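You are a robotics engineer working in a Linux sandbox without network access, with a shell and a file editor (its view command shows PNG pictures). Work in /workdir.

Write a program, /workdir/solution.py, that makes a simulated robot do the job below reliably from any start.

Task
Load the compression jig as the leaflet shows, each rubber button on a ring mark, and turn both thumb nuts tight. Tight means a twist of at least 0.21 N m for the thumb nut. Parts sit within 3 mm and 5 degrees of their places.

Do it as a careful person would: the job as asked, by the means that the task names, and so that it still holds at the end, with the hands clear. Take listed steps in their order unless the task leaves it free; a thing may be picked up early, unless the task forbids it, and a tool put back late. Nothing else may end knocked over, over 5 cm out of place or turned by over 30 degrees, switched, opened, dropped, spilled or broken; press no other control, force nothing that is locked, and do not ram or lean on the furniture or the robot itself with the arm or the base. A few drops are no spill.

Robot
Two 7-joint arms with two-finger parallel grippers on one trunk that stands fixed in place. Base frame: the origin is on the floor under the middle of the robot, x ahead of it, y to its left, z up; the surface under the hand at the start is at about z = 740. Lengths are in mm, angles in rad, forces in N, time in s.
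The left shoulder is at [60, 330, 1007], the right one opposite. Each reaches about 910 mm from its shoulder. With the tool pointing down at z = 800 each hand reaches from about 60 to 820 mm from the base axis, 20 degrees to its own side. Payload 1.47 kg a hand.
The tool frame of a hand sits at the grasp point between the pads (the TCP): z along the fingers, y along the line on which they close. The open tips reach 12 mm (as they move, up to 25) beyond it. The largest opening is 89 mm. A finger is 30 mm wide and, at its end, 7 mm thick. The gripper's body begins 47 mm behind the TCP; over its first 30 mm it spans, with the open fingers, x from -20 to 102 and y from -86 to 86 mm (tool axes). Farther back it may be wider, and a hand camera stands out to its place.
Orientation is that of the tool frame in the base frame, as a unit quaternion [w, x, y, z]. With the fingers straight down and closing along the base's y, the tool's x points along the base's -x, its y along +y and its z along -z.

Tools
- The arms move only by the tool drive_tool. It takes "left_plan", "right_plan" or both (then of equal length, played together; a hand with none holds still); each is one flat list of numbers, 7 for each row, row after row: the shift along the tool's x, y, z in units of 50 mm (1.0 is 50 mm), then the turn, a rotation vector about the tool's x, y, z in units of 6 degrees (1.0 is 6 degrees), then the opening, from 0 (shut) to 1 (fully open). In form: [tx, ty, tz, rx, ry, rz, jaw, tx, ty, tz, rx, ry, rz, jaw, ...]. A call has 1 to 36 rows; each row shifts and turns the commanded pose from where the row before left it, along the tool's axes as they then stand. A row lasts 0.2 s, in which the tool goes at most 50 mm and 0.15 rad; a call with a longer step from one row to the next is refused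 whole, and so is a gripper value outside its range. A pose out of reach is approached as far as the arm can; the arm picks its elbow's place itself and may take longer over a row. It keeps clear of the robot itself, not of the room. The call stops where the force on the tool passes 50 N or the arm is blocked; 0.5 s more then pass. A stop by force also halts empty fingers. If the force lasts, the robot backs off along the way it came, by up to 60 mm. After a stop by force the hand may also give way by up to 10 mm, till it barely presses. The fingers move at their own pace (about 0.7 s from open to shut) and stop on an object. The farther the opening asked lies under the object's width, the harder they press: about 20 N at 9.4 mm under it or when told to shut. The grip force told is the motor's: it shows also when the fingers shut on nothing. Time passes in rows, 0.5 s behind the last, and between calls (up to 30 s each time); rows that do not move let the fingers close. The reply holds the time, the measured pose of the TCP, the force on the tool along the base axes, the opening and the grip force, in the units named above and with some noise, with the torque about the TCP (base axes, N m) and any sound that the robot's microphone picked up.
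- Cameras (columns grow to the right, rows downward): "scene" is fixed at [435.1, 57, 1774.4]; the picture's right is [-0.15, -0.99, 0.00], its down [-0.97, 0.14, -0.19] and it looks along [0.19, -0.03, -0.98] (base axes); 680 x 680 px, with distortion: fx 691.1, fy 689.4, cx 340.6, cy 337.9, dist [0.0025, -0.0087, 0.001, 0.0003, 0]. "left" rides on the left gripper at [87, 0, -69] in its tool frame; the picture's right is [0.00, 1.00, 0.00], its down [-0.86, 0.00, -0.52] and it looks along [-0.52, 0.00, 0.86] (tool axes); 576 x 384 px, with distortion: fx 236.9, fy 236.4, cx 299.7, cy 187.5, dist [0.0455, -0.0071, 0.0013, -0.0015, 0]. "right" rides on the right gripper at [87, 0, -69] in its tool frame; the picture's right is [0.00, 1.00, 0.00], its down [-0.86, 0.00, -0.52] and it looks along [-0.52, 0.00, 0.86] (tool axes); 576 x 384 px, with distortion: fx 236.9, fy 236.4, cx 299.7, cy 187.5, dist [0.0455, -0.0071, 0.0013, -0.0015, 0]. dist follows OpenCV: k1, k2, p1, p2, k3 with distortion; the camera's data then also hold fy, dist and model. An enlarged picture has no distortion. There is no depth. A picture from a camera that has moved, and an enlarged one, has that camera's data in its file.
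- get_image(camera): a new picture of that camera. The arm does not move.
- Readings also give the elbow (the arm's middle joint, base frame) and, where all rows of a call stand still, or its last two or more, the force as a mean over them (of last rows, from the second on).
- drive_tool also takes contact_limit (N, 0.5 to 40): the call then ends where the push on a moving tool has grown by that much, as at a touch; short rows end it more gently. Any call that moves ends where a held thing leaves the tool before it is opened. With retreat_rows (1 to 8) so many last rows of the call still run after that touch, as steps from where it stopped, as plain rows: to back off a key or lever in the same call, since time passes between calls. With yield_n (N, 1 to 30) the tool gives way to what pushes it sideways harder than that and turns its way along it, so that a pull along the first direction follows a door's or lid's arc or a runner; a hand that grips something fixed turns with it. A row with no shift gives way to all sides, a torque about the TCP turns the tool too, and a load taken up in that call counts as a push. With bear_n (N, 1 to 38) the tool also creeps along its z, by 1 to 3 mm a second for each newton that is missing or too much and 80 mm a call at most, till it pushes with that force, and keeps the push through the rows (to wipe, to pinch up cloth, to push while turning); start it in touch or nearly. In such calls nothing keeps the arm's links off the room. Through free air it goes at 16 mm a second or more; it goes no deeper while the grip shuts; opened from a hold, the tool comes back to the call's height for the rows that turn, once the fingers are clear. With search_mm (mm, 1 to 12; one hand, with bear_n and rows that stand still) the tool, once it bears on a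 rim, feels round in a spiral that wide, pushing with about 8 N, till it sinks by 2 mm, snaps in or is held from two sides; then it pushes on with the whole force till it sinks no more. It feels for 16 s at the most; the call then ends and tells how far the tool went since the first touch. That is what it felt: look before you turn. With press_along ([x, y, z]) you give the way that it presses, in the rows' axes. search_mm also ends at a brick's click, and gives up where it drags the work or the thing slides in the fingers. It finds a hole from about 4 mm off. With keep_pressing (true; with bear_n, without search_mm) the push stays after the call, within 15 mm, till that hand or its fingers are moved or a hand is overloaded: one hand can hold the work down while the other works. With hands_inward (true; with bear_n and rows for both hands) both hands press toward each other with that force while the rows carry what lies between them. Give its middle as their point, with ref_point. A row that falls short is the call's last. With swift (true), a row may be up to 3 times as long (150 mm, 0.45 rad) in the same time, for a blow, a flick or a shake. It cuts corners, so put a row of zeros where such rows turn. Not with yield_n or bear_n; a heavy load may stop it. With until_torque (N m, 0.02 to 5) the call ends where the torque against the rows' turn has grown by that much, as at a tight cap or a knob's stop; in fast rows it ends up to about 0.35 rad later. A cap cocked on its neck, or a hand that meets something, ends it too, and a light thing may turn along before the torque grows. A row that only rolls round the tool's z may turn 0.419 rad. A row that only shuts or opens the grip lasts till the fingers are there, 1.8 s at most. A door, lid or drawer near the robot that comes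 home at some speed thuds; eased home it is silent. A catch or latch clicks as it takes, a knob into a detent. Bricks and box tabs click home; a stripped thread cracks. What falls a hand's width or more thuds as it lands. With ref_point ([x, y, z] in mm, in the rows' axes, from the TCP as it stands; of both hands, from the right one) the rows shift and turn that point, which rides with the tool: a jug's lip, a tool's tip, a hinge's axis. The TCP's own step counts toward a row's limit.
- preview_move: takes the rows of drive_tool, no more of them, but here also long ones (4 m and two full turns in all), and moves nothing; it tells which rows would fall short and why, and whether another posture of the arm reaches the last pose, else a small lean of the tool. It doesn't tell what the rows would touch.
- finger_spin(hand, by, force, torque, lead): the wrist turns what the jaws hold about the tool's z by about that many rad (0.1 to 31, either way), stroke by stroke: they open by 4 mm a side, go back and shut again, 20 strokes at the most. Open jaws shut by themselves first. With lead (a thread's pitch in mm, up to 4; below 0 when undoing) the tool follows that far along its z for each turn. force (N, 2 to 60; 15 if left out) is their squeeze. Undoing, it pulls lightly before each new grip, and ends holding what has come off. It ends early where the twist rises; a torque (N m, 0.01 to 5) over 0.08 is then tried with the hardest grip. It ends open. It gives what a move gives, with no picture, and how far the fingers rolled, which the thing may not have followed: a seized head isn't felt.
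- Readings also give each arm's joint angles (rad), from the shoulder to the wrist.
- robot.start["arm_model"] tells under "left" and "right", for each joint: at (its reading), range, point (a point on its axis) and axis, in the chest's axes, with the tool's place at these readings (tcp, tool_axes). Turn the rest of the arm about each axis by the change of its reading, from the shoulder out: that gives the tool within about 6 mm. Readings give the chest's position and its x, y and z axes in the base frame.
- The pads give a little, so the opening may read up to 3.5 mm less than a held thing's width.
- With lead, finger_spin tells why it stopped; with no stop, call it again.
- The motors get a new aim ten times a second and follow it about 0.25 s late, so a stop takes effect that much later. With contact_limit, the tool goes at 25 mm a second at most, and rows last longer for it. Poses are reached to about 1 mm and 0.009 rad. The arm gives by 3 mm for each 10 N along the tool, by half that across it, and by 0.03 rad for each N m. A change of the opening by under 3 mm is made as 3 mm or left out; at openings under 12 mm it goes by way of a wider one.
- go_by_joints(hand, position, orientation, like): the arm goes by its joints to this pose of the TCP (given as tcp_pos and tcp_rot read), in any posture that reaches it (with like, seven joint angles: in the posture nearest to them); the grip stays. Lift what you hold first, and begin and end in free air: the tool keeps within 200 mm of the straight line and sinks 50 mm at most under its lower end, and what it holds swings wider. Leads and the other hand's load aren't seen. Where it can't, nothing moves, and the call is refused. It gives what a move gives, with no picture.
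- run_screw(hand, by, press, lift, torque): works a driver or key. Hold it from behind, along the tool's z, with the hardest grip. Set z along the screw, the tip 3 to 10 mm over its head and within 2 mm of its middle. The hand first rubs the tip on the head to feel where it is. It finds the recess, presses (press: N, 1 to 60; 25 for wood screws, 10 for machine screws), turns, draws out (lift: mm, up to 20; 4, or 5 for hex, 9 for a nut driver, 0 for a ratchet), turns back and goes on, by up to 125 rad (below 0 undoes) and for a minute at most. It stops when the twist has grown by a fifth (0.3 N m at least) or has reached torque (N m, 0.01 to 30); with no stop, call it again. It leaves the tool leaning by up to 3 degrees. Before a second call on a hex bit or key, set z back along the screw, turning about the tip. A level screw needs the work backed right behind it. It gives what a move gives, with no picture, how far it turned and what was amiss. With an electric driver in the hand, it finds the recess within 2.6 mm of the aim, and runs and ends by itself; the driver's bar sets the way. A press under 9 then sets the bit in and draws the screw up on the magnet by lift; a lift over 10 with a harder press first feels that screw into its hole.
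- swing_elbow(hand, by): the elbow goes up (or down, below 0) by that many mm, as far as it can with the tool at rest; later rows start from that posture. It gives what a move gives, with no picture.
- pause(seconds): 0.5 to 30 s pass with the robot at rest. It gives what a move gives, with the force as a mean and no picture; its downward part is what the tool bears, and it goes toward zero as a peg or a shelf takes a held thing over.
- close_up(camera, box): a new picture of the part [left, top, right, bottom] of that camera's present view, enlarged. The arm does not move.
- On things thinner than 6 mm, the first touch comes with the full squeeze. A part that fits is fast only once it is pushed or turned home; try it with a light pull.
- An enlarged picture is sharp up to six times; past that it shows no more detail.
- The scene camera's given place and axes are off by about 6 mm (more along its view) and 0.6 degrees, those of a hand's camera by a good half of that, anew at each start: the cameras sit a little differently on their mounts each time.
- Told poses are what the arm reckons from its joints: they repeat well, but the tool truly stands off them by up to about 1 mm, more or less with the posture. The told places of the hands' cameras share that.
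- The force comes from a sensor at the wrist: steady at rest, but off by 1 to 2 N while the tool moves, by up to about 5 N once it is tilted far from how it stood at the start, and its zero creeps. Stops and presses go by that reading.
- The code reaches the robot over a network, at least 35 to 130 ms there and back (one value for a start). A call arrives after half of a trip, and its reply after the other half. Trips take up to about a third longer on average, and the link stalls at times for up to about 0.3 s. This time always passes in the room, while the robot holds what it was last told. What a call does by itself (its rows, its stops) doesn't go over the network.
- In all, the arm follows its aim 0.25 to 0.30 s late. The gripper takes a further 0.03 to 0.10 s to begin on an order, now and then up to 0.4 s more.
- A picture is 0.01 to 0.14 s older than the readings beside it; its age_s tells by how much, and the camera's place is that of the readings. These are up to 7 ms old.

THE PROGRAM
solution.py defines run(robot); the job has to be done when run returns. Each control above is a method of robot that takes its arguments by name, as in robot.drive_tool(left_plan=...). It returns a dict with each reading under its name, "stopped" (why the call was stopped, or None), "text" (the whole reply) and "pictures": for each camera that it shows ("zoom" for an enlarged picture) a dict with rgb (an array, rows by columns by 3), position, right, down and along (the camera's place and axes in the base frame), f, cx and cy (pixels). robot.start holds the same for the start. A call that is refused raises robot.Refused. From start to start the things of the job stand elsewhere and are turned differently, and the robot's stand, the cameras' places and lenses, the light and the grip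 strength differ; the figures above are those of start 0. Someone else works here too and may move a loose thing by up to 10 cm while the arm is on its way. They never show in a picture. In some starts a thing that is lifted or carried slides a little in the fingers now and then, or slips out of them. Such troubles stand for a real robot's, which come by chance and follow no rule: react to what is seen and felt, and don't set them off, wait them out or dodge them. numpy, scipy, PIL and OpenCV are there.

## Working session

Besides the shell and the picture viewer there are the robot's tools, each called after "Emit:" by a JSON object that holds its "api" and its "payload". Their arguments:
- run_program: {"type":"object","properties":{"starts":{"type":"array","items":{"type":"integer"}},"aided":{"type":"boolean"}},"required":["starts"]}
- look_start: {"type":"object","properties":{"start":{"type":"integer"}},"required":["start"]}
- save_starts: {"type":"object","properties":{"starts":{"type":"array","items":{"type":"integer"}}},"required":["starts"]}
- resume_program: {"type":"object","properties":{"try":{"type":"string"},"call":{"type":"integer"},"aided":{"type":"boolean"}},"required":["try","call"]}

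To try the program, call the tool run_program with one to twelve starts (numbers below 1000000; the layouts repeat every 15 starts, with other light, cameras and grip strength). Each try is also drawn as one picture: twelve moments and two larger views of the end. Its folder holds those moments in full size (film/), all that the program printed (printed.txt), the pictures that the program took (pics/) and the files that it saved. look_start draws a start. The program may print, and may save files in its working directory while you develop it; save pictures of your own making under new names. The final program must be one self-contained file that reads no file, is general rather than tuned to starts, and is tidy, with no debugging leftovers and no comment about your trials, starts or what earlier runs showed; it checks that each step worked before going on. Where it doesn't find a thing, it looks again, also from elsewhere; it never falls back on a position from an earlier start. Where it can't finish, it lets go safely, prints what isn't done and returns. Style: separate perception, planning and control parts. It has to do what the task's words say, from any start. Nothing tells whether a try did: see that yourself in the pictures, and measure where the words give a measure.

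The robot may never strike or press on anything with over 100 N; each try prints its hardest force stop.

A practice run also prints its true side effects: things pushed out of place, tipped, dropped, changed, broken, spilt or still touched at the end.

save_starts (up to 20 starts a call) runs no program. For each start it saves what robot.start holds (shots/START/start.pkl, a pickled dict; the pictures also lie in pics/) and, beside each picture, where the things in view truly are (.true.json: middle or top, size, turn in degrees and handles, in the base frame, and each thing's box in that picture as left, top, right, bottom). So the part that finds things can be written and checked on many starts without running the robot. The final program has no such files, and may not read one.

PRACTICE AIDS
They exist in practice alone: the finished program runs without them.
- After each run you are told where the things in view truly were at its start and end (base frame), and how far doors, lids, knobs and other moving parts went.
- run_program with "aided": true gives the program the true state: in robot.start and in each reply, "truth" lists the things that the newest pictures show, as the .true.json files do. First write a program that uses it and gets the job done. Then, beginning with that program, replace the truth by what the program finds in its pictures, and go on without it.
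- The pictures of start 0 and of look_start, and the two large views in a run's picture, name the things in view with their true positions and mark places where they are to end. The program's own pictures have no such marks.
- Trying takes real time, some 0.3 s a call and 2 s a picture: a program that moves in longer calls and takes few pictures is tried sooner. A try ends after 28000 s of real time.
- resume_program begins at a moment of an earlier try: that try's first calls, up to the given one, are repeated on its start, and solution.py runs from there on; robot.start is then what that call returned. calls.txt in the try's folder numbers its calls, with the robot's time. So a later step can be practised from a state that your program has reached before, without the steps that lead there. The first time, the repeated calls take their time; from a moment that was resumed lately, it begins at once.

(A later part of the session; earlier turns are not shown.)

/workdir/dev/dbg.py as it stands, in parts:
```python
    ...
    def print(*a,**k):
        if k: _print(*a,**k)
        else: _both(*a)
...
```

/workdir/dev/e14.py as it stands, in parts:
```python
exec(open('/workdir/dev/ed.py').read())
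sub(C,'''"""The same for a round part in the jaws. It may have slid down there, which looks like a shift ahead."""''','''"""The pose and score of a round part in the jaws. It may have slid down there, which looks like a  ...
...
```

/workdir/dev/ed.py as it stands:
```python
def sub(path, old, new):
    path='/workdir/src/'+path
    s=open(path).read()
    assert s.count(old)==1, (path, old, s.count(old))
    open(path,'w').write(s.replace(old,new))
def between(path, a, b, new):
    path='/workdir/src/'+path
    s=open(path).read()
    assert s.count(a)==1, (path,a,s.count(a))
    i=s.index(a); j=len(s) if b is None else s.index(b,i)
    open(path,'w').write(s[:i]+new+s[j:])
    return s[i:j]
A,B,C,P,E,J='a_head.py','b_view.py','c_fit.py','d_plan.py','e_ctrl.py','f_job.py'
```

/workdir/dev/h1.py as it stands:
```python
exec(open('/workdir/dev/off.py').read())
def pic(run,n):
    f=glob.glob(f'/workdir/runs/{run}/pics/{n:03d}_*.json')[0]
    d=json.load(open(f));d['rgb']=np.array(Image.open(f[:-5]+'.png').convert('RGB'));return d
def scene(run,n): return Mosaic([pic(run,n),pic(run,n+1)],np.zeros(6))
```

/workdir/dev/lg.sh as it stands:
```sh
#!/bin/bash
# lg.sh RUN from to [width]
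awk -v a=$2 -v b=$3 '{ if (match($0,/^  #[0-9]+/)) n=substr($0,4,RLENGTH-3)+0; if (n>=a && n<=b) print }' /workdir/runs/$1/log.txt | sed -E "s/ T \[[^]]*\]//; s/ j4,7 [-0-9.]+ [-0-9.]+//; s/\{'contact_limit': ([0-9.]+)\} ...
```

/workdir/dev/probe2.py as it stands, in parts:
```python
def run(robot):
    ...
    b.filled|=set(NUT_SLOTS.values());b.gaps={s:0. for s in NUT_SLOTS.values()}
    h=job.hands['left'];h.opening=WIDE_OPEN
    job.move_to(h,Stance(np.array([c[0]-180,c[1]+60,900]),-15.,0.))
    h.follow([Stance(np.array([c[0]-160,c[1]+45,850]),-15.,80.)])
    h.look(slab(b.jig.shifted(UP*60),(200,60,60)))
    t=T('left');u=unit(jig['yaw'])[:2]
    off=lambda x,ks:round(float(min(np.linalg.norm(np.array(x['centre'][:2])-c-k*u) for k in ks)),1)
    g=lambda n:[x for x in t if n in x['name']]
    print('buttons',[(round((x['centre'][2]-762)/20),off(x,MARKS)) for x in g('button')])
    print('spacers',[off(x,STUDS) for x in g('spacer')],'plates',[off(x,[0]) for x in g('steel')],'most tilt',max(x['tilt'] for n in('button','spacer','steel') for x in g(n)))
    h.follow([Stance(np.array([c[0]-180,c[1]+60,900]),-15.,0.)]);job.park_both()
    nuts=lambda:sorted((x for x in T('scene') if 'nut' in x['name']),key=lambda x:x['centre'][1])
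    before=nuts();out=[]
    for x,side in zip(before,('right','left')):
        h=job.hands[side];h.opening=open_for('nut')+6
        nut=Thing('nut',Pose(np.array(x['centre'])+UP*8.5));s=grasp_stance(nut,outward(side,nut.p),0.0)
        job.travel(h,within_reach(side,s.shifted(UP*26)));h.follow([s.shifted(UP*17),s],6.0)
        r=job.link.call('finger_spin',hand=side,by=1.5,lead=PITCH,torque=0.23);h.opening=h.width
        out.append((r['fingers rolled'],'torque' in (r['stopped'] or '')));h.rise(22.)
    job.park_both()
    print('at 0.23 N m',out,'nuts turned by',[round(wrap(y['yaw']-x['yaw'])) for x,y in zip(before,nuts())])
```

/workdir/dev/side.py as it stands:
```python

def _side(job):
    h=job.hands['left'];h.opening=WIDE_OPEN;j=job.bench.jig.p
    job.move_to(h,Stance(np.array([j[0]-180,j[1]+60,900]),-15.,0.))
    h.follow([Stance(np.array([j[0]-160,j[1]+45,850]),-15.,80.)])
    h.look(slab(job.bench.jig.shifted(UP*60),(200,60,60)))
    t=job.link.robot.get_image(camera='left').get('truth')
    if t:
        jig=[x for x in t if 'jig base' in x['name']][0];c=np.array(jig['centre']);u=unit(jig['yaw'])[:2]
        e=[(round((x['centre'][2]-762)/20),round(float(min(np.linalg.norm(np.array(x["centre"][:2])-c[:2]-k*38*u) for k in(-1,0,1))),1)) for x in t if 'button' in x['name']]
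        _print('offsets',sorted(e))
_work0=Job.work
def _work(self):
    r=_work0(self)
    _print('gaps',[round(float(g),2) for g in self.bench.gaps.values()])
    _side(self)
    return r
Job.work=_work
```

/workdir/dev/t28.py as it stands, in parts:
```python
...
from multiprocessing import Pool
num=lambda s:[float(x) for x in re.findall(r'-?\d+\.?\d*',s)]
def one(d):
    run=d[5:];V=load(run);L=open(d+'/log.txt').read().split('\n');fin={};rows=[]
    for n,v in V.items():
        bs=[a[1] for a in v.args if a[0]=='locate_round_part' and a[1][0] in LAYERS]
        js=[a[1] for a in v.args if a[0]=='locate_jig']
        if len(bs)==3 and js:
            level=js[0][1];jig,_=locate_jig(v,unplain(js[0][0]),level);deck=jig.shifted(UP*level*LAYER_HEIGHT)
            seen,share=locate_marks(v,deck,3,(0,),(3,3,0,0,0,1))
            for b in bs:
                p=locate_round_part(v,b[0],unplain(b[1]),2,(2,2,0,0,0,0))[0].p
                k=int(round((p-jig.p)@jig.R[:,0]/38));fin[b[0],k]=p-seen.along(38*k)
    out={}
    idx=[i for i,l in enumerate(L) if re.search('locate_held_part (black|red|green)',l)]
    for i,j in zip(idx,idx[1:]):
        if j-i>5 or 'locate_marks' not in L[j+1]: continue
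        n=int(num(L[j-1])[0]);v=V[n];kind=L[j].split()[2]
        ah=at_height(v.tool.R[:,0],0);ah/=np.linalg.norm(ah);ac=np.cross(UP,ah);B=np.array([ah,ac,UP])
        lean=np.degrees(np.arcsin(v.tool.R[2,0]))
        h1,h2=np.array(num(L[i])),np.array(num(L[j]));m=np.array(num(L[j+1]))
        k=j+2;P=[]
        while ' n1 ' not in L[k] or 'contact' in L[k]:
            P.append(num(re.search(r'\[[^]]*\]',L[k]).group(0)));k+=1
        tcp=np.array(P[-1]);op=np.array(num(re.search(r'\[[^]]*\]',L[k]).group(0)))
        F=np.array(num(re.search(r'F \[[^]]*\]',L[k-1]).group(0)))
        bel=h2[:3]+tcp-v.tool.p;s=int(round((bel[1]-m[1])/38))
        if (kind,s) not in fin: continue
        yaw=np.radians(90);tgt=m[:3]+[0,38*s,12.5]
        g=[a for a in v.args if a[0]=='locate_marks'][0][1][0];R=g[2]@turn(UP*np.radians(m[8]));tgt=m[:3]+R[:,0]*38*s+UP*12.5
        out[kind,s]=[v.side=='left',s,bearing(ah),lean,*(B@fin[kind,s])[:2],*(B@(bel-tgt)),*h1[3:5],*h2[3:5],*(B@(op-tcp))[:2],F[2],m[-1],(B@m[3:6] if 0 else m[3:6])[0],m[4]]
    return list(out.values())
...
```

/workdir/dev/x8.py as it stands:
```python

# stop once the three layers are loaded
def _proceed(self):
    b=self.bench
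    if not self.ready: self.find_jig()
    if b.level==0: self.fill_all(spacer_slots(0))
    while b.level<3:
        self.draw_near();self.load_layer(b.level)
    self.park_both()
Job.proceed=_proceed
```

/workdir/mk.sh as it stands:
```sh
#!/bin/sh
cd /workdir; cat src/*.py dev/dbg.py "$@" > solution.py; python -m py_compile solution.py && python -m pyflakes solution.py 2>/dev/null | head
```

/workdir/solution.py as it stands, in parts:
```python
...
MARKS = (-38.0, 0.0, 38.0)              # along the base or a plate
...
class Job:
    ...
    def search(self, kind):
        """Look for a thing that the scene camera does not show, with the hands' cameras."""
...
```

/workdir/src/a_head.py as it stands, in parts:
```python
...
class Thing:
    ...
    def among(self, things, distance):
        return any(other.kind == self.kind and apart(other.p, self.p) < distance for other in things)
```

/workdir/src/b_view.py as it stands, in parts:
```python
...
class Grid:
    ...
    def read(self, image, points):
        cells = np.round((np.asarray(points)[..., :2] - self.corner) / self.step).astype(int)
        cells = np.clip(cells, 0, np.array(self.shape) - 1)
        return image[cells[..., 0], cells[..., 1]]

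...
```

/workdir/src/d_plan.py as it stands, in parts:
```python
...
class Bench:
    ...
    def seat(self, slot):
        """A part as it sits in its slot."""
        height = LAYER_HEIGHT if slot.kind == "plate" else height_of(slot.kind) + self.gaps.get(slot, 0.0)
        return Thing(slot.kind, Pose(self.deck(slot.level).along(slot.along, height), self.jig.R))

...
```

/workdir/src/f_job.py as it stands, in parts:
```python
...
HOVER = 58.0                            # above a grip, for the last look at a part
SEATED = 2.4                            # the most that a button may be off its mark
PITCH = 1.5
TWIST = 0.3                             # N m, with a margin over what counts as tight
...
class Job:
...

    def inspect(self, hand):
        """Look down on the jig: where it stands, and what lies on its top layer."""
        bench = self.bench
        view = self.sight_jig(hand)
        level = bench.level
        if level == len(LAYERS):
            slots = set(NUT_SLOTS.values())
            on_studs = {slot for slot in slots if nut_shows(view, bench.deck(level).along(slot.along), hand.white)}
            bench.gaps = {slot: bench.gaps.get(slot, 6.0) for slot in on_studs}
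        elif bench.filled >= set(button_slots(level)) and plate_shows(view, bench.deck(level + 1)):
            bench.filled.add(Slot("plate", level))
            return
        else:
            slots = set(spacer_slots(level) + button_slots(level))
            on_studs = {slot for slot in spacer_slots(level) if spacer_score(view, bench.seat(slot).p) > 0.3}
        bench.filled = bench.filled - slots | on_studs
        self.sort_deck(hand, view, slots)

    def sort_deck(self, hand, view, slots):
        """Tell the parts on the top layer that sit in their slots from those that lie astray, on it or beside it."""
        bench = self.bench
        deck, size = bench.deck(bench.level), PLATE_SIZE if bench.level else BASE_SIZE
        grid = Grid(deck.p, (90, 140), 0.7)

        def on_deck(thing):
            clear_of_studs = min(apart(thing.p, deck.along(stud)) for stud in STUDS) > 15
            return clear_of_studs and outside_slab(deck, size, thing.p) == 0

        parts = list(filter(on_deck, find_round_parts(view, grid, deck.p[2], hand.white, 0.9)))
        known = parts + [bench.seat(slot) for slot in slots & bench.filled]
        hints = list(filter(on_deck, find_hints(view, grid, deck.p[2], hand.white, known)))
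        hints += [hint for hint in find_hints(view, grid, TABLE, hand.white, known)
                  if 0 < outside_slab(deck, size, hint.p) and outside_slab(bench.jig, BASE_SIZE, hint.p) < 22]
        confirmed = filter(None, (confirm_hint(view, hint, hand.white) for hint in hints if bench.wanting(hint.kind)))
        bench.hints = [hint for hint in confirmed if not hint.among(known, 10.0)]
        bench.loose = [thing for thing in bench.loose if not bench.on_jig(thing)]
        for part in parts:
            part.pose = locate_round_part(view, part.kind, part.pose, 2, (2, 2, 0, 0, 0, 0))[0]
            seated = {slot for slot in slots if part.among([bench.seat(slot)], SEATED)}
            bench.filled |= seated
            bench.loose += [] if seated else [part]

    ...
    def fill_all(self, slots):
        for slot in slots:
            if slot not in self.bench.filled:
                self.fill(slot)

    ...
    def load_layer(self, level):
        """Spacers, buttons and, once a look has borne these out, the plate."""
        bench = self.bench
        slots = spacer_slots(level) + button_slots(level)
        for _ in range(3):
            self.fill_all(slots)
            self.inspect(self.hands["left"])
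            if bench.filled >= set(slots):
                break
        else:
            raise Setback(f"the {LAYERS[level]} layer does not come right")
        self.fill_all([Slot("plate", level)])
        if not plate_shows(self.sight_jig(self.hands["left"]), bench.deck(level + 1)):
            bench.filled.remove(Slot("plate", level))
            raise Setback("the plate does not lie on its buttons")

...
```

```bash
cd /workdir; cat > /tmp/e2.py <<'E'
exec(open('/workdir/dev/ed.py').read())
sub(J,'''SEATED = 2.4                            # the most that a button may be off its mark
''','''SNUG, SEATED = 1.8, 2.4                 # how far off its mark a button may stay: at first, and once it was set anew
''')
sub(J,'''    def inspect(self, hand):
''','''    def inspect(self, hand, play=SEATED):
''')
sub(J,'''        self.sort_deck(hand, view, slots)
''','''        self.sort_deck(hand, view, slots, play)
''')
sub(J,'''    def sort_deck(self, hand, view, slots):
''','''    def sort_deck(self, hand, view, slots, play):
''')
sub(J,'''part.among([bench.seat(slot)], SEATED)}''','''part.among([bench.seat(slot)], play)}''')
sub(J,'''        for _ in range(3):
            self.fill_all(slots)
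            self.inspect(self.hands["left"])
''','''        for play in (SNUG, SEATED, SEATED):
            self.fill_all(slots)
            self.inspect(self.hands["left"], play)
''')
E
python /tmp/e2.py; python dev/lint.py; echo 'SNUG=0.9' > dev/x10.py; ./mk.sh dev/x8.py dev/x10.py dev/side.py
```

```text
undefined top x
undefined top y
2427 lines
```

Emit:
{"api": "run_program", "payload": {"starts": [9001,9005,9009,9013]}}

```text
start 9001: the program ran to its end; ended at 1404 s after 857 calls; force stops 0; side effects: none; picture: runs/057_start9001/film.png
truly, at the start (base frame, mm): jig base middle [758.0, -15.0, 785.0], turned -90.0 degrees; rubber button middle [619.0, -185.0, 746.0], turned -105.0 degrees; rubber button middle [707.0, -241.0, 746.0], turned -100.0 degrees; rubber button middle [804.0, -339.0, 746.0], turned -90.0 degrees; spacer ring middle [516.0, 39.0, 745.0], turned -90.0 degrees; spacer ring middle [668.0, 65.0, 745.0], turned -75.0 degrees; steel plate middle [593.0, 207.0, 758.0], turned -84.0 degrees; rubber button middle [594.0, -238.0, 746.0], turned -97.0 degrees; rubber button middle [714.0, -300.0, 746.0], turned -79.0 degrees; rubber button middle [768.0, -172.0, 746.0], turned -101.0 degrees; spacer ring middle [675.0, -116.0, 745.0], turned -116.0 degrees; spacer ring middle [647.0, 7.0, 745.0], turned -105.0 degrees; steel plate middle [673.0, 215.0, 758.0], turned -84.0 degrees; rubber button middle [530.0, -226.0, 746.0], turned -88.0 degrees; rubber button middle [566.0, -55.0, 746.0], turned -91.0 degrees; rubber button middle [784.0, -223.0, 746.0], turned -79.0 degrees
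truly, at the end (base frame, mm): jig base middle [719.0, -3.0, 785.0], turned -90.0 degrees; rubber button middle [720.0, 36.0, 762.0], turned -73.0 degrees; rubber button middle [718.0, -41.0, 762.0], turned -61.0 degrees; rubber button middle [719.0, -4.0, 762.0], turned -2.0 degrees; spacer ring middle [720.0, 69.0, 801.0], turned -80.0 degrees; spacer ring middle [719.0, 70.0, 761.0], turned -78.0 degrees; steel plate middle [719.0, -3.0, 813.0], turned -90.0 degrees; rubber button middle [719.0, 35.0, 782.0], turned -37.0 degrees; rubber button middle [719.0, -4.0, 782.0], turned -18.0 degrees; rubber button middle [720.0, -41.0, 782.0], turned -2.0 degrees; spacer ring middle [718.0, -75.0, 781.0], turned -122.0 degrees; spacer ring middle [720.0, 69.0, 781.0], turned -99.0 degrees; steel plate middle [720.0, -3.0, 772.0], turned -90.0 degrees; rubber button middle [719.0, -3.0, 803.0], turned 81.0 degrees; rubber button middle [720.0, 36.0, 803.0], turned -43.0 degrees; rubber button middle [719.0, -42.0, 803.0], turned -19.0 degrees
#238 Setback: the jaws did not close on the black part
#760 Setback: the plate part has left the left hand
#816 Setback: a finger met something beside the plate part
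gaps []
real 1094 s, cpu 70 s

start 9005: the program ran to its end; ended at 1016 s after 604 calls; force stops 0; side effects: none; picture: runs/057_start9005/film.png
truly, at the start (base frame, mm): jig base middle [758.0, -15.0, 785.0], turned -90.0 degrees; rubber button middle [613.0, -183.0, 746.0], turned -61.0 degrees; rubber button middle [711.0, -255.0, 746.0], turned -86.0 degrees; rubber button middle [838.0, -216.0, 746.0], turned -99.0 degrees; spacer ring middle [524.0, -1.0, 745.0], turned -96.0 degrees; spacer ring middle [669.0, 70.0, 745.0], turned -83.0 degrees; steel plate middle [571.0, 245.0, 758.0], turned -101.0 degrees; rubber button middle [531.0, -206.0, 746.0], turned -100.0 degrees; rubber button middle [730.0, -318.0, 746.0], turned -102.0 degrees; rubber button middle [761.0, -189.0, 746.0], turned -78.0 degrees; spacer ring middle [674.0, 5.0, 745.0], turned -94.0 degrees; spacer ring middle [614.0, 3.0, 745.0], turned -79.0 degrees; steel plate middle [650.0, 230.0, 758.0], turned -101.0 degrees; rubber button middle [611.0, -332.0, 746.0], turned -54.0 degrees; rubber button middle [708.0, -178.0, 746.0], turned -82.0 degrees; rubber button middle [795.0, -273.0, 746.0], turned -120.0 degrees
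truly, at the end (base frame, mm): jig base middle [720.0, -1.0, 785.0], turned -91.0 degrees; rubber button middle [720.0, -39.0, 762.0], turned -102.0 degrees; rubber button middle [721.0, 36.0, 762.0], turned -17.0 degrees; rubber button middle [720.0, -1.0, 762.0], turned -40.0 degrees; spacer ring middle [720.0, -73.0, 801.0], turned -119.0 degrees; spacer ring middle [721.0, 71.0, 761.0], turned -88.0 degrees; steel plate middle [721.0, -2.0, 813.0], turned 90.0 degrees; rubber button middle [721.0, 37.0, 782.0], turned -31.0 degrees; rubber button middle [721.0, -1.0, 782.0], turned -42.0 degrees; rubber button middle [720.0, -39.0, 782.0], turned -18.0 degrees; spacer ring middle [720.0, -73.0, 761.0], turned -100.0 degrees; spacer ring middle [721.0, 70.0, 781.0], turned -69.0 degrees; steel plate middle [721.0, -2.0, 793.0], turned 89.0 degrees; rubber button middle [720.0, -40.0, 803.0], turned 135.0 degrees; rubber button middle [720.0, -2.0, 803.0], turned -23.0 degrees; rubber button middle [720.0, 35.0, 803.0], turned -51.0 degrees
#39 Setback: the jaws did not close on the spacer part
gaps []
real 839 s, cpu 62 s

start 9009: the program ran to its end; ended at 1105 s after 663 calls; force stops 0; side effects: none; picture: runs/057_start9009/film.png
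truly, at the start (base frame, mm): jig base middle [758.0, -15.0, 785.0], turned -90.0 degrees; rubber button middle [571.0, -190.0, 746.0], turned -86.0 degrees; rubber button middle [674.0, -238.0, 746.0], turned -97.0 degrees; rubber button middle [782.0, -330.0, 746.0], turned -109.0 degrees; spacer ring middle [680.0, -42.0, 745.0], turned -102.0 degrees; spacer ring middle [678.0, 24.0, 745.0], turned -90.0 degrees; steel plate middle [559.0, 199.0, 758.0], turned -87.0 degrees; rubber button middle [616.0, -254.0, 746.0], turned -97.0 degrees; rubber button middle [682.0, -300.0, 746.0], turned -57.0 degrees; rubber button middle [740.0, -177.0, 746.0], turned -67.0 degrees; spacer ring middle [536.0, 2.0, 745.0], turned -118.0 degrees; spacer ring middle [600.0, 62.0, 745.0], turned -66.0 degrees; steel plate middle [639.0, 204.0, 758.0], turned -87.0 degrees; rubber button middle [699.0, -360.0, 746.0], turned -111.0 degrees; rubber button middle [665.0, -189.0, 746.0], turned -105.0 degrees; rubber button middle [792.0, -178.0, 746.0], turned -107.0 degrees
truly, at the end (base frame, mm): jig base middle [721.0, -1.0, 785.0], turned -90.0 degrees; rubber button middle [720.0, 37.0, 762.0], turned -25.0 degrees; rubber button middle [721.0, -1.0, 762.0], turned -76.0 degrees; rubber button middle [721.0, -39.0, 762.0], turned -30.0 degrees; spacer ring middle [721.0, -73.0, 761.0], turned -101.0 degrees; spacer ring middle [720.0, 71.0, 761.0], turned -88.0 degrees; steel plate middle [721.0, -1.0, 813.0], turned -89.0 degrees; rubber button middle [721.0, 37.0, 782.0], turned -22.0 degrees; rubber button middle [721.0, -2.0, 782.0], turned 13.0 degrees; rubber button middle [722.0, -40.0, 782.0], turned -17.0 degrees; spacer ring middle [720.0, 71.0, 801.0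], turned -107.0 degrees; spacer ring middle [720.0, 71.0, 781.0], turned -56.0 degrees; steel plate middle [721.0, -1.0, 793.0], turned -90.0 degrees; rubber button middle [722.0, 37.0, 803.0], turned -40.0 degrees; rubber button middle [721.0, -1.0, 803.0], turned 35.0 degrees; rubber button middle [720.0, -40.0, 803.0], turned -46.0 degrees
#160 Setback: the black part has left the right hand
#262 Setback: the spacer part has left the right hand
gaps []
real 884 s, cpu 59 s

start 9013: the program ran to its end; ended at 1234 s after 724 calls; force stops 0; side effects: none; picture: runs/057_start9013/film.png
truly, at the start (base frame, mm): jig base middle [758.0, -15.0, 785.0], turned -90.0 degrees; rubber button middle [581.0, -188.0, 746.0], turned -114.0 degrees; rubber button middle [709.0, -251.0, 746.0], turned -79.0 degrees; rubber button middle [763.0, -356.0, 746.0], turned -103.0 degrees; spacer ring middle [518.0, 40.0, 745.0], turned -89.0 degrees; spacer ring middle [578.0, 71.0, 745.0], turned -98.0 degrees; steel plate middle [569.0, 197.0, 758.0], turned -85.0 degrees; rubber button middle [545.0, -242.0, 746.0], turned -64.0 degrees; rubber button middle [693.0, -342.0, 746.0], turned -82.0 degrees; rubber button middle [787.0, -150.0, 746.0], turned -93.0 degrees; spacer ring middle [660.0, 56.0, 745.0], turned -85.0 degrees; spacer ring middle [678.0, 13.0, 745.0], turned -84.0 degrees; steel plate middle [649.0, 204.0, 758.0], turned -85.0 degrees; rubber button middle [542.0, -298.0, 746.0], turned -92.0 degrees; rubber button middle [702.0, -198.0, 746.0], turned -97.0 degrees; rubber button middle [872.0, -247.0, 746.0], turned -55.0 degrees
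truly, at the end (base frame, mm): jig base middle [719.0, 0.0, 785.0], turned -90.0 degrees; rubber button middle [718.0, -39.0, 762.0], turned -156.0 degrees; rubber button middle [720.0, 38.0, 762.0], turned 22.0 degrees; rubber button middle [718.0, 0.0, 762.0], turned -22.0 degrees; spacer ring middle [720.0, 71.0, 801.0], turned -79.0 degrees; spacer ring middle [720.0, 72.0, 781.0], turned -78.0 degrees; steel plate middle [720.0, 0.0, 813.0], turned -90.0 degrees; rubber button middle [719.0, -38.0, 782.0], turned 106.0 degrees; rubber button middle [720.0, 0.0, 782.0], turned -12.0 degrees; rubber button middle [721.0, 39.0, 782.0], turned -148.0 degrees; spacer ring middle [719.0, -72.0, 781.0], turned -107.0 degrees; spacer ring middle [719.0, 72.0, 761.0], turned -74.0 degrees; steel plate middle [719.0, 0.0, 793.0], turned -90.0 degrees; rubber button middle [719.0, 39.0, 803.0], turned -12.0 degrees; rubber button middle [719.0, 0.0, 803.0], turned -37.0 degrees; rubber button middle [719.0, -38.0, 803.0], turned -101.0 degrees
#135 Setback: the black part has left the right hand
#491 Setback: the green part has left the right hand
#606 Setback: the plate part has left the left hand
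gaps []
real 964 s, cpu 67 s
```

```bash
cd /workdir; for d in runs/057*; do echo $d asides $(grep -c "plan_aside . \(black\|red\|green\)(7[12]" $d/log.txt); done; python dev/t25.py 'runs/057*' | cut -c1-100; sh dev/lg.sh 057_start9001 754 822 130 | grep -v "pause\|swing" | cut -c1-150 | head -70; sh dev/lg.sh 057_start9013 600 606 130 | grep -v "pause\|swing"
```

```text
runs/057_start9001 asides 10
runs/057_start9005 asides 4
runs/057_start9009 asides 6
runs/057_start9013 asides 6
057_start9001 vs studs [0.9 1.4 0.9 0.9 1.2 0.2 0.8 0.3 0.6] [ 0.39 -0.28] | vs rings [0.7 1.5 1.  0
057_start9005 vs studs [0.7 0.5 0.6 0.3 1.1 0.5 0.4 0.4 2.1] [ 0.06 -0.17] | vs rings [0.7 0.9 0.8 0
057_start9009 vs studs [0.7 0.  0.3 1.  0.6 0.7 0.3 0.4 1.5] [0.37 0.01] | vs rings [0.6 0.1 0.2 0.8
057_start9013 vs studs [1.  0.8 0.9 0.4 0.7 2.1 0.2 0.3 0.7] [0.26 0.05] | vs rings [1.  0.9 0.8 0.1
-1 [ 0.12  0.07 -0.12  0.03] [0.46 0.49 0.34 0.48]
0 [ 0.17 -0.3  -0.11 -0.33] [0.45 0.51 0.54 0.54]
1 [ 0.51 -0.06  0.2  -0.09] [0.7  0.67 0.67 0.5 ]
[0.67 1.29 2.08 2.09] [0.68 1.05 1.68 1.75]
 #755 look l f237
 = plate [592.92 207.57 761.38] [2.41 2.04 -0.62] [0.1 0.04 0.35] q0.62 False
 #756 l n5 [592.1 215.4 787. ] F [0.5, -0.4, -1.1] w 55.7 0.0 
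 #757 l n6 [592.1 215.5 774.3] F [0.4, -0.6, -0.9] w 55.7 0.1 cl4.0 
 #758 l n1 [592.2 215. 774.3] F [-0.7, 0.4, 0.4] w 46.1 28.0 
 #759 l n4 [592.2 215.2 798.5] F [0.9, -0.7, -5.9] w 46.1 27.6 
 #760 l n12 [629. 118.1 804.3] F [0.8, -0.6, -1.0] w 0.0 22.0 STOP5 the held thing left the t
!! Setback: the plate part has left the left hand
 #761 l n1 [628.9 117.9 804.3] F [0.7, -1.0, -0.6] w 19.8 0.1 
 #762 l n16 [329.4 430.3 930.5] F [0.3, -0.9, -0.4] w 19.8 0.1 
 #763 l n18 [672.5 4.1 882.5] F [0.4, -0.6, -0.7] w 89.0 0.1 
 #766 look l f438
 = jig [718.95 -2.14 756. ] 89.9 [0.34 -0.18 0. ] [0. 0. 0.12] q0.70
 = marks [718.59 -3.29 816.33] [-1.15 0.36 -1.17] [0. 0. -0.61] q0.19
 = spacer_score q0.65
 = spacer_score q0.53
 = find_round_parts gre(719,-2)0.95 gre(720,-41)0.94 gre(720,35)0.93 spa(718,-74)0.57
 = find_hints nut(652,-82)0.00 nut(690,114)0.00 spa(663,67)0.00 spa(665,-75)0.00 spa(705,17)0.00
 = find_hints gre(703,-53)0.00 gre(703,50)0.00 nut(634,-102)0.00 spa(639,93)0.00 spa(728,94)0.00 spa(642,-97)0.00 spa(705,-93)0.00
 = round_part green [719.17 -2.34 809.5 ] [0.22 -0.2 0. ] q0.85
 = round_part green [719.48 -40.72 809.5 ] [-0.17 -0.08 0. ] q0.88
 = round_part green [719.81 35.01 809.5 ] [0.16 0.05 0. ] q0.83
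 #767 l n18 [329.8 430. 930. ] F [0.9, -0.5, -0.9] w 89.0 0.2 
 = survey_bench nut(566,-160)0.97 nut(622,-102)0.97 pla(605,171)0.72 bas(730,-3)0.41 | 5 hints red(576,-450)0.00 spa(819,-467)0.00
 #770 l n18 [673.4 5.4 882.2] F [0.6, 0.0, -0.6] w 89.0 0.1 
 #773 look l f436
 = jig [718.82 -2.38 756. ] 89.9 [-0.24 0.13 0. ] [0. 0. -0.07] q0.70
 = marks [718.57 -3.39 816.38] [-1.01 0.24 -1.12] [0. 0. -0.63] q0.18
 = spacer_score q0.66
 = spacer_score q0.56
 = find_round_parts gre(719,-2)0.95 gre(720,-41)0.94 gre(720,35)0.94 spa(719,-74)0.57
 = find_hints nut(652,-82)0.00 nut(691,114)0.00 spa(664,-74)0.00 spa(665,67)0.00
 = find_hints gre(702,-54)0.00 gre(703,50)0.00 nut(634,-102)0.00 spa(640,93)0.00 spa(707,91)0.00 spa(728,92)0.00 spa(726,-97)0.00 
 = round_part green [719.09 -2.59 809.5 ] [0.27 -0.21 0. ] q0.86
 = round_part green [719.35 -40.98 809.5 ] [-0.17 -0.1 0. ] q0.87
 = round_part green [719.7 34.78 809.5 ] [0.18 0.05 0. ] q0.84
 = plan_aside l green(719,34)>(625,21) l16 h-90/-30 d0 r11.3/20.0
 #774 l n13 [720.2 35.9 884.6] F [0.4, -0.5, -0.9] w 38.7 0.1 
 #777 look l f237
 = upright gre(720,35)0.75 | gre(720,-3)0.93
 #778 l n5 [720.1 36.3 843.8] F [0.3, -0.5, -0.9] w 38.7 0.0 
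 #779 l n7 [719.5 36.2 826. ] F [0.7, -0.5, -0.9] w 38.7 0.1 cl4.0 
 #780 l n1 [719.6 36.2 826.4] F [0.6, -0.5, -0.7] w 27.5 28.0 
 #781 l n4 [719.6 36. 850.4] F [0.7, -0.2, -1.1] w 27.5 27.5 
 #782 l n11 [624.4 22.6 784.7] F [0.6, -0.7, -0.6] w 27.5 27.7 
 #785 l n8 [624.4 22.5 770.2] F [0.6, -0.3, -0.7] w 27.5 28.3 cl3.0 
 #786 l n1 [624.3 22.5 770.2] F [0.5, -0.4, -0.5] w 39.0 0.0 
 #787 l n4 [624.9 22.4 796.2] F [0.2, -0.5, -0.8] w 39.0 0.1 
 = plan_filling l green(625,21)>(718,35) l12 h-30/-80 d0 r20.0/8.5
 #788 l n3 [623.7 21.5 827.7] F [0.6, -0.6, -0.3] w 39.0 0.1 
 #791 look l f237
 = upright gre(626,22)0.88 | 
 #792 l n5 [625. 22.1 785.9] F [0.6, -0.2, -0.7] w 39.0 0.2 
 #793 l n7 [624.4 22.3 768.5] F [0.7, -0.6, -0.7] w 39.0 0.1 cl4.0 
 #794 l n1 [624.5 22.2 768.8] F [1.0, -0.5, 0.1] w 27.5 27.9 
 #795 l n4 [624.4 23. 793. ] F [0.3, -0.7, -0.9] w 27.5 28.1 
 #796 l n10 [714.1 62.4 871.2] F [0.4, -0.5, -1.0] w 27.5 27.5 
 #799 look l f603
 = held_part green [715.01 61.35 855. ] [0.06 0.76 0. ] q0.29
 = marks [719.8 -2.8 797. ] [-0.42 -0.98 0. ] q1.00
 #800 l n7 [718.7 35.5 841.7] F [0.4, -0.4, -0.8] w 27.5 27.9 
 #801 look l f924
 = held_part green [719.5 34.44 825.4 ] [-0.03 -0.09 -0. ] q0.29
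 = marks [719.97 -3. 797. ] [-0.2 -0.18 0. ] [0. 0. -0.] q0.32
 #802 l n7 [719.4 36.8 828.9] F [0.3, -0.3, -1.1] w 27.5 28.0 cl3.0 
 #803 l n2 [719.5 36.8 825.9] F [0.1, -0.5, -1.1] w 27.5 28.1 cl3.0 
 #804 l n1 [719.6 36.9 825.9] F [-0.1, -0.4, -1.0] w 39.0 0.1 
 #805 l n5 [718.7 36. 863.9] F [0.8, -0.4, -1.3] w 39.0 0.1 
 #806 l n12 [674.2 6.2 881.2] F [0.6, -0.6, -0.5] w 89.0 0.1 
 #809 look l f434
 #601 look l f237
 = plate [569.18 196.35 761.9 ] [-0.9 0.28 -0.1 ] [0.05 0.49 0.18] q0.68 False
 #602 l n5 [568.4 204.4 787.1] F [-0.9, -0.2, 0.1] w 55.5 0.1 
 #603 l n5 [568.7 204.5 775.3] F [-0.6, -0.1, -0.2] w 55.5 0.1 cl4.0 
 #604 l n1 [568.6 204.6 775.2] F [0.5, -0.3, -0.5] w 45.9 27.9 
 #605 l n4 [568.4 204.3 799.2] F [-0.6, 0.1, -5.2] w 45.9 27.5 
 #606 l n12 [644.2 69.8 837.7] F [-0.6, 0.2, -0.5] w 0.0 18.1 STOP7 the held thing left the t
!! Setback: the plate part has left the left hand
```

```bash
cd /workdir; python - <<'E'
import re,glob,numpy as np
num=lambda s:[float(x) for x in re.findall(r'-?\d+\.?\d*',s)]
rows=[];runs=0
for f in sorted(glob.glob('runs/0[2-5]*/log.txt')):
    try: sol=open(f.replace('log.txt','solution.py')).read()
    except: sol=''
    L=open(f).read().split('\n')
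    if not any('#1 ' in l or '#2 ' in l for l in L[:4]): pass
    runs+=1
    for i,l in enumerate(L):
        m=re.match(r'!! Setback: the (\w+) part has left',l)
        if not m: continue
        D=[x for x in L[:i] if re.match(r'  #\d+ (drive|swing)',x)]
        k=len(D)-1
        while k>0 and not(' n1 ' in D[k] and 'contact' not in D[k]): k-=1
        P=lambda x:np.array(num(re.search(r'\[[^]]*\]',x).group(0)))
        T=lambda x:int(re.search(r' t(\d+)',x).group(1))
        nat='held thing left' in D[-1]
        rows.append((m.group(1),f[5:8]+f[-13:-8],len(D)-1-k,T(D[-1])-T(D[k]),int(np.linalg.norm(P(D[-1])-P(D[k]))),P(D[-1]).round().astype(int).tolist(),nat))
print(runs,len(rows))
import collections
print(collections.Counter((r[0] if r[0] in('plate','nut','spacer') else 'button') for r in rows),collections.Counter(r[2] for r in rows),collections.Counter(r[6] for r in rows))
print('dist',sorted(r[4] for r in rows if r[6]));print('time',sorted(r[3] for r in rows if r[6]))
for r in rows:
    if r[0]=='plate': print(r)
E
```

```text
91 119
Counter({'spacer': 57, 'button': 36, 'plate': 19, 'nut': 7}) Counter({0: 86, 2: 25, 1: 7, 5: 1}) Counter({False: 86, True: 33})
dist [23, 23, 23, 24, 24, 24, 25, 57, 64, 82, 85, 88, 89, 89, 102, 106, 107, 112, 112, 113, 115, 115, 117, 118, 121, 122, 134, 146, 159, 166, 195, 206, 210]
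time [1, 1, 1, 1, 1, 1, 2, 2, 2, 2, 3, 3, 3, 3, 3, 3, 3, 3, 3, 3, 3, 3, 3, 3, 3, 3, 4, 4, 4, 4, 4, 4, 12]
('plate', '022t4024', 1, 2, 24, [759, 252, 802], True)
('plate', '022t4031', 2, 2, 113, [622, 129, 820], True)
('plate', '030t4022', 0, 0, 0, [729, 228, 798], False)
('plate', '030t4022', 0, 0, 0, [649, 240, 798], False)
('plate', '030t4022', 1, 1, 24, [649, 240, 798], True)
('plate', '030t4031', 0, 0, 0, [671, 2, 865], False)
('plate', '030t4031', 0, 0, 0, [678, 2, 865], False)
('plate', '030t4034', 0, 0, 0, [719, 7, 858], False)
('plate', '035t4041', 0, 0, 0, [643, 152, 808], False)
('plate', '035t4041', 0, 0, 0, [646, 142, 821], False)
('plate', '035t4043', 0, 0, 0, [699, 220, 798], False)
('plate', '035t4043', 0, 0, 0, [688, 118, 886], False)
('plate', '035t4043', 2, 3, 117, [752, 178, 873], True)
('plate', '035t4043', 0, 0, 0, [769, 214, 798], False)
('plate', '035t4043', 2, 4, 210, [684, 19, 911], True)
('plate', '035t4044', 0, 0, 0, [719, 217, 799], False)
('plate', '035t4044', 0, 0, 0, [656, 120, 825], False)
('plate', '057t9001', 2, 3, 107, [629, 118, 804], True)
('plate', '057t9013', 2, 3, 166, [644, 70, 838], True)
```

```bash
cd /workdir; python - <<'E'
s=open('dev/probe2.py').read()
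s=s.replace("""    nuts=lambda:sorted((x for x in T('scene') if 'nut' in x['name']),key=lambda x:x['centre'][1])
""","""    nuts=lambda:sorted((x for x in [T('left'),T('right'),T('scene')][-1] if 'nut' in x['name']),key=lambda x:x['centre'][1])
""").replace("max(x['tilt'] for","max(min(x['tilt'],180-x['tilt']) for")
s=s.replace("""[(round((x['centre'][2]-762)/20),off(x,MARKS)) for x in g('button')])""","""''.join(str(round((x['centre'][2]-762)/20)) for x in g('button')),[off(x,MARKS) for x in g('button')])""")
open('dev/probe2.py','w').write(s)
E
cat src/*.py > solution.py; python -m py_compile solution.py && cp solution.py dev/final_v3.txt; md5sum solution.py
```

```text
33584d827eb8f7a229142ae61f9f2773  solution.py
```

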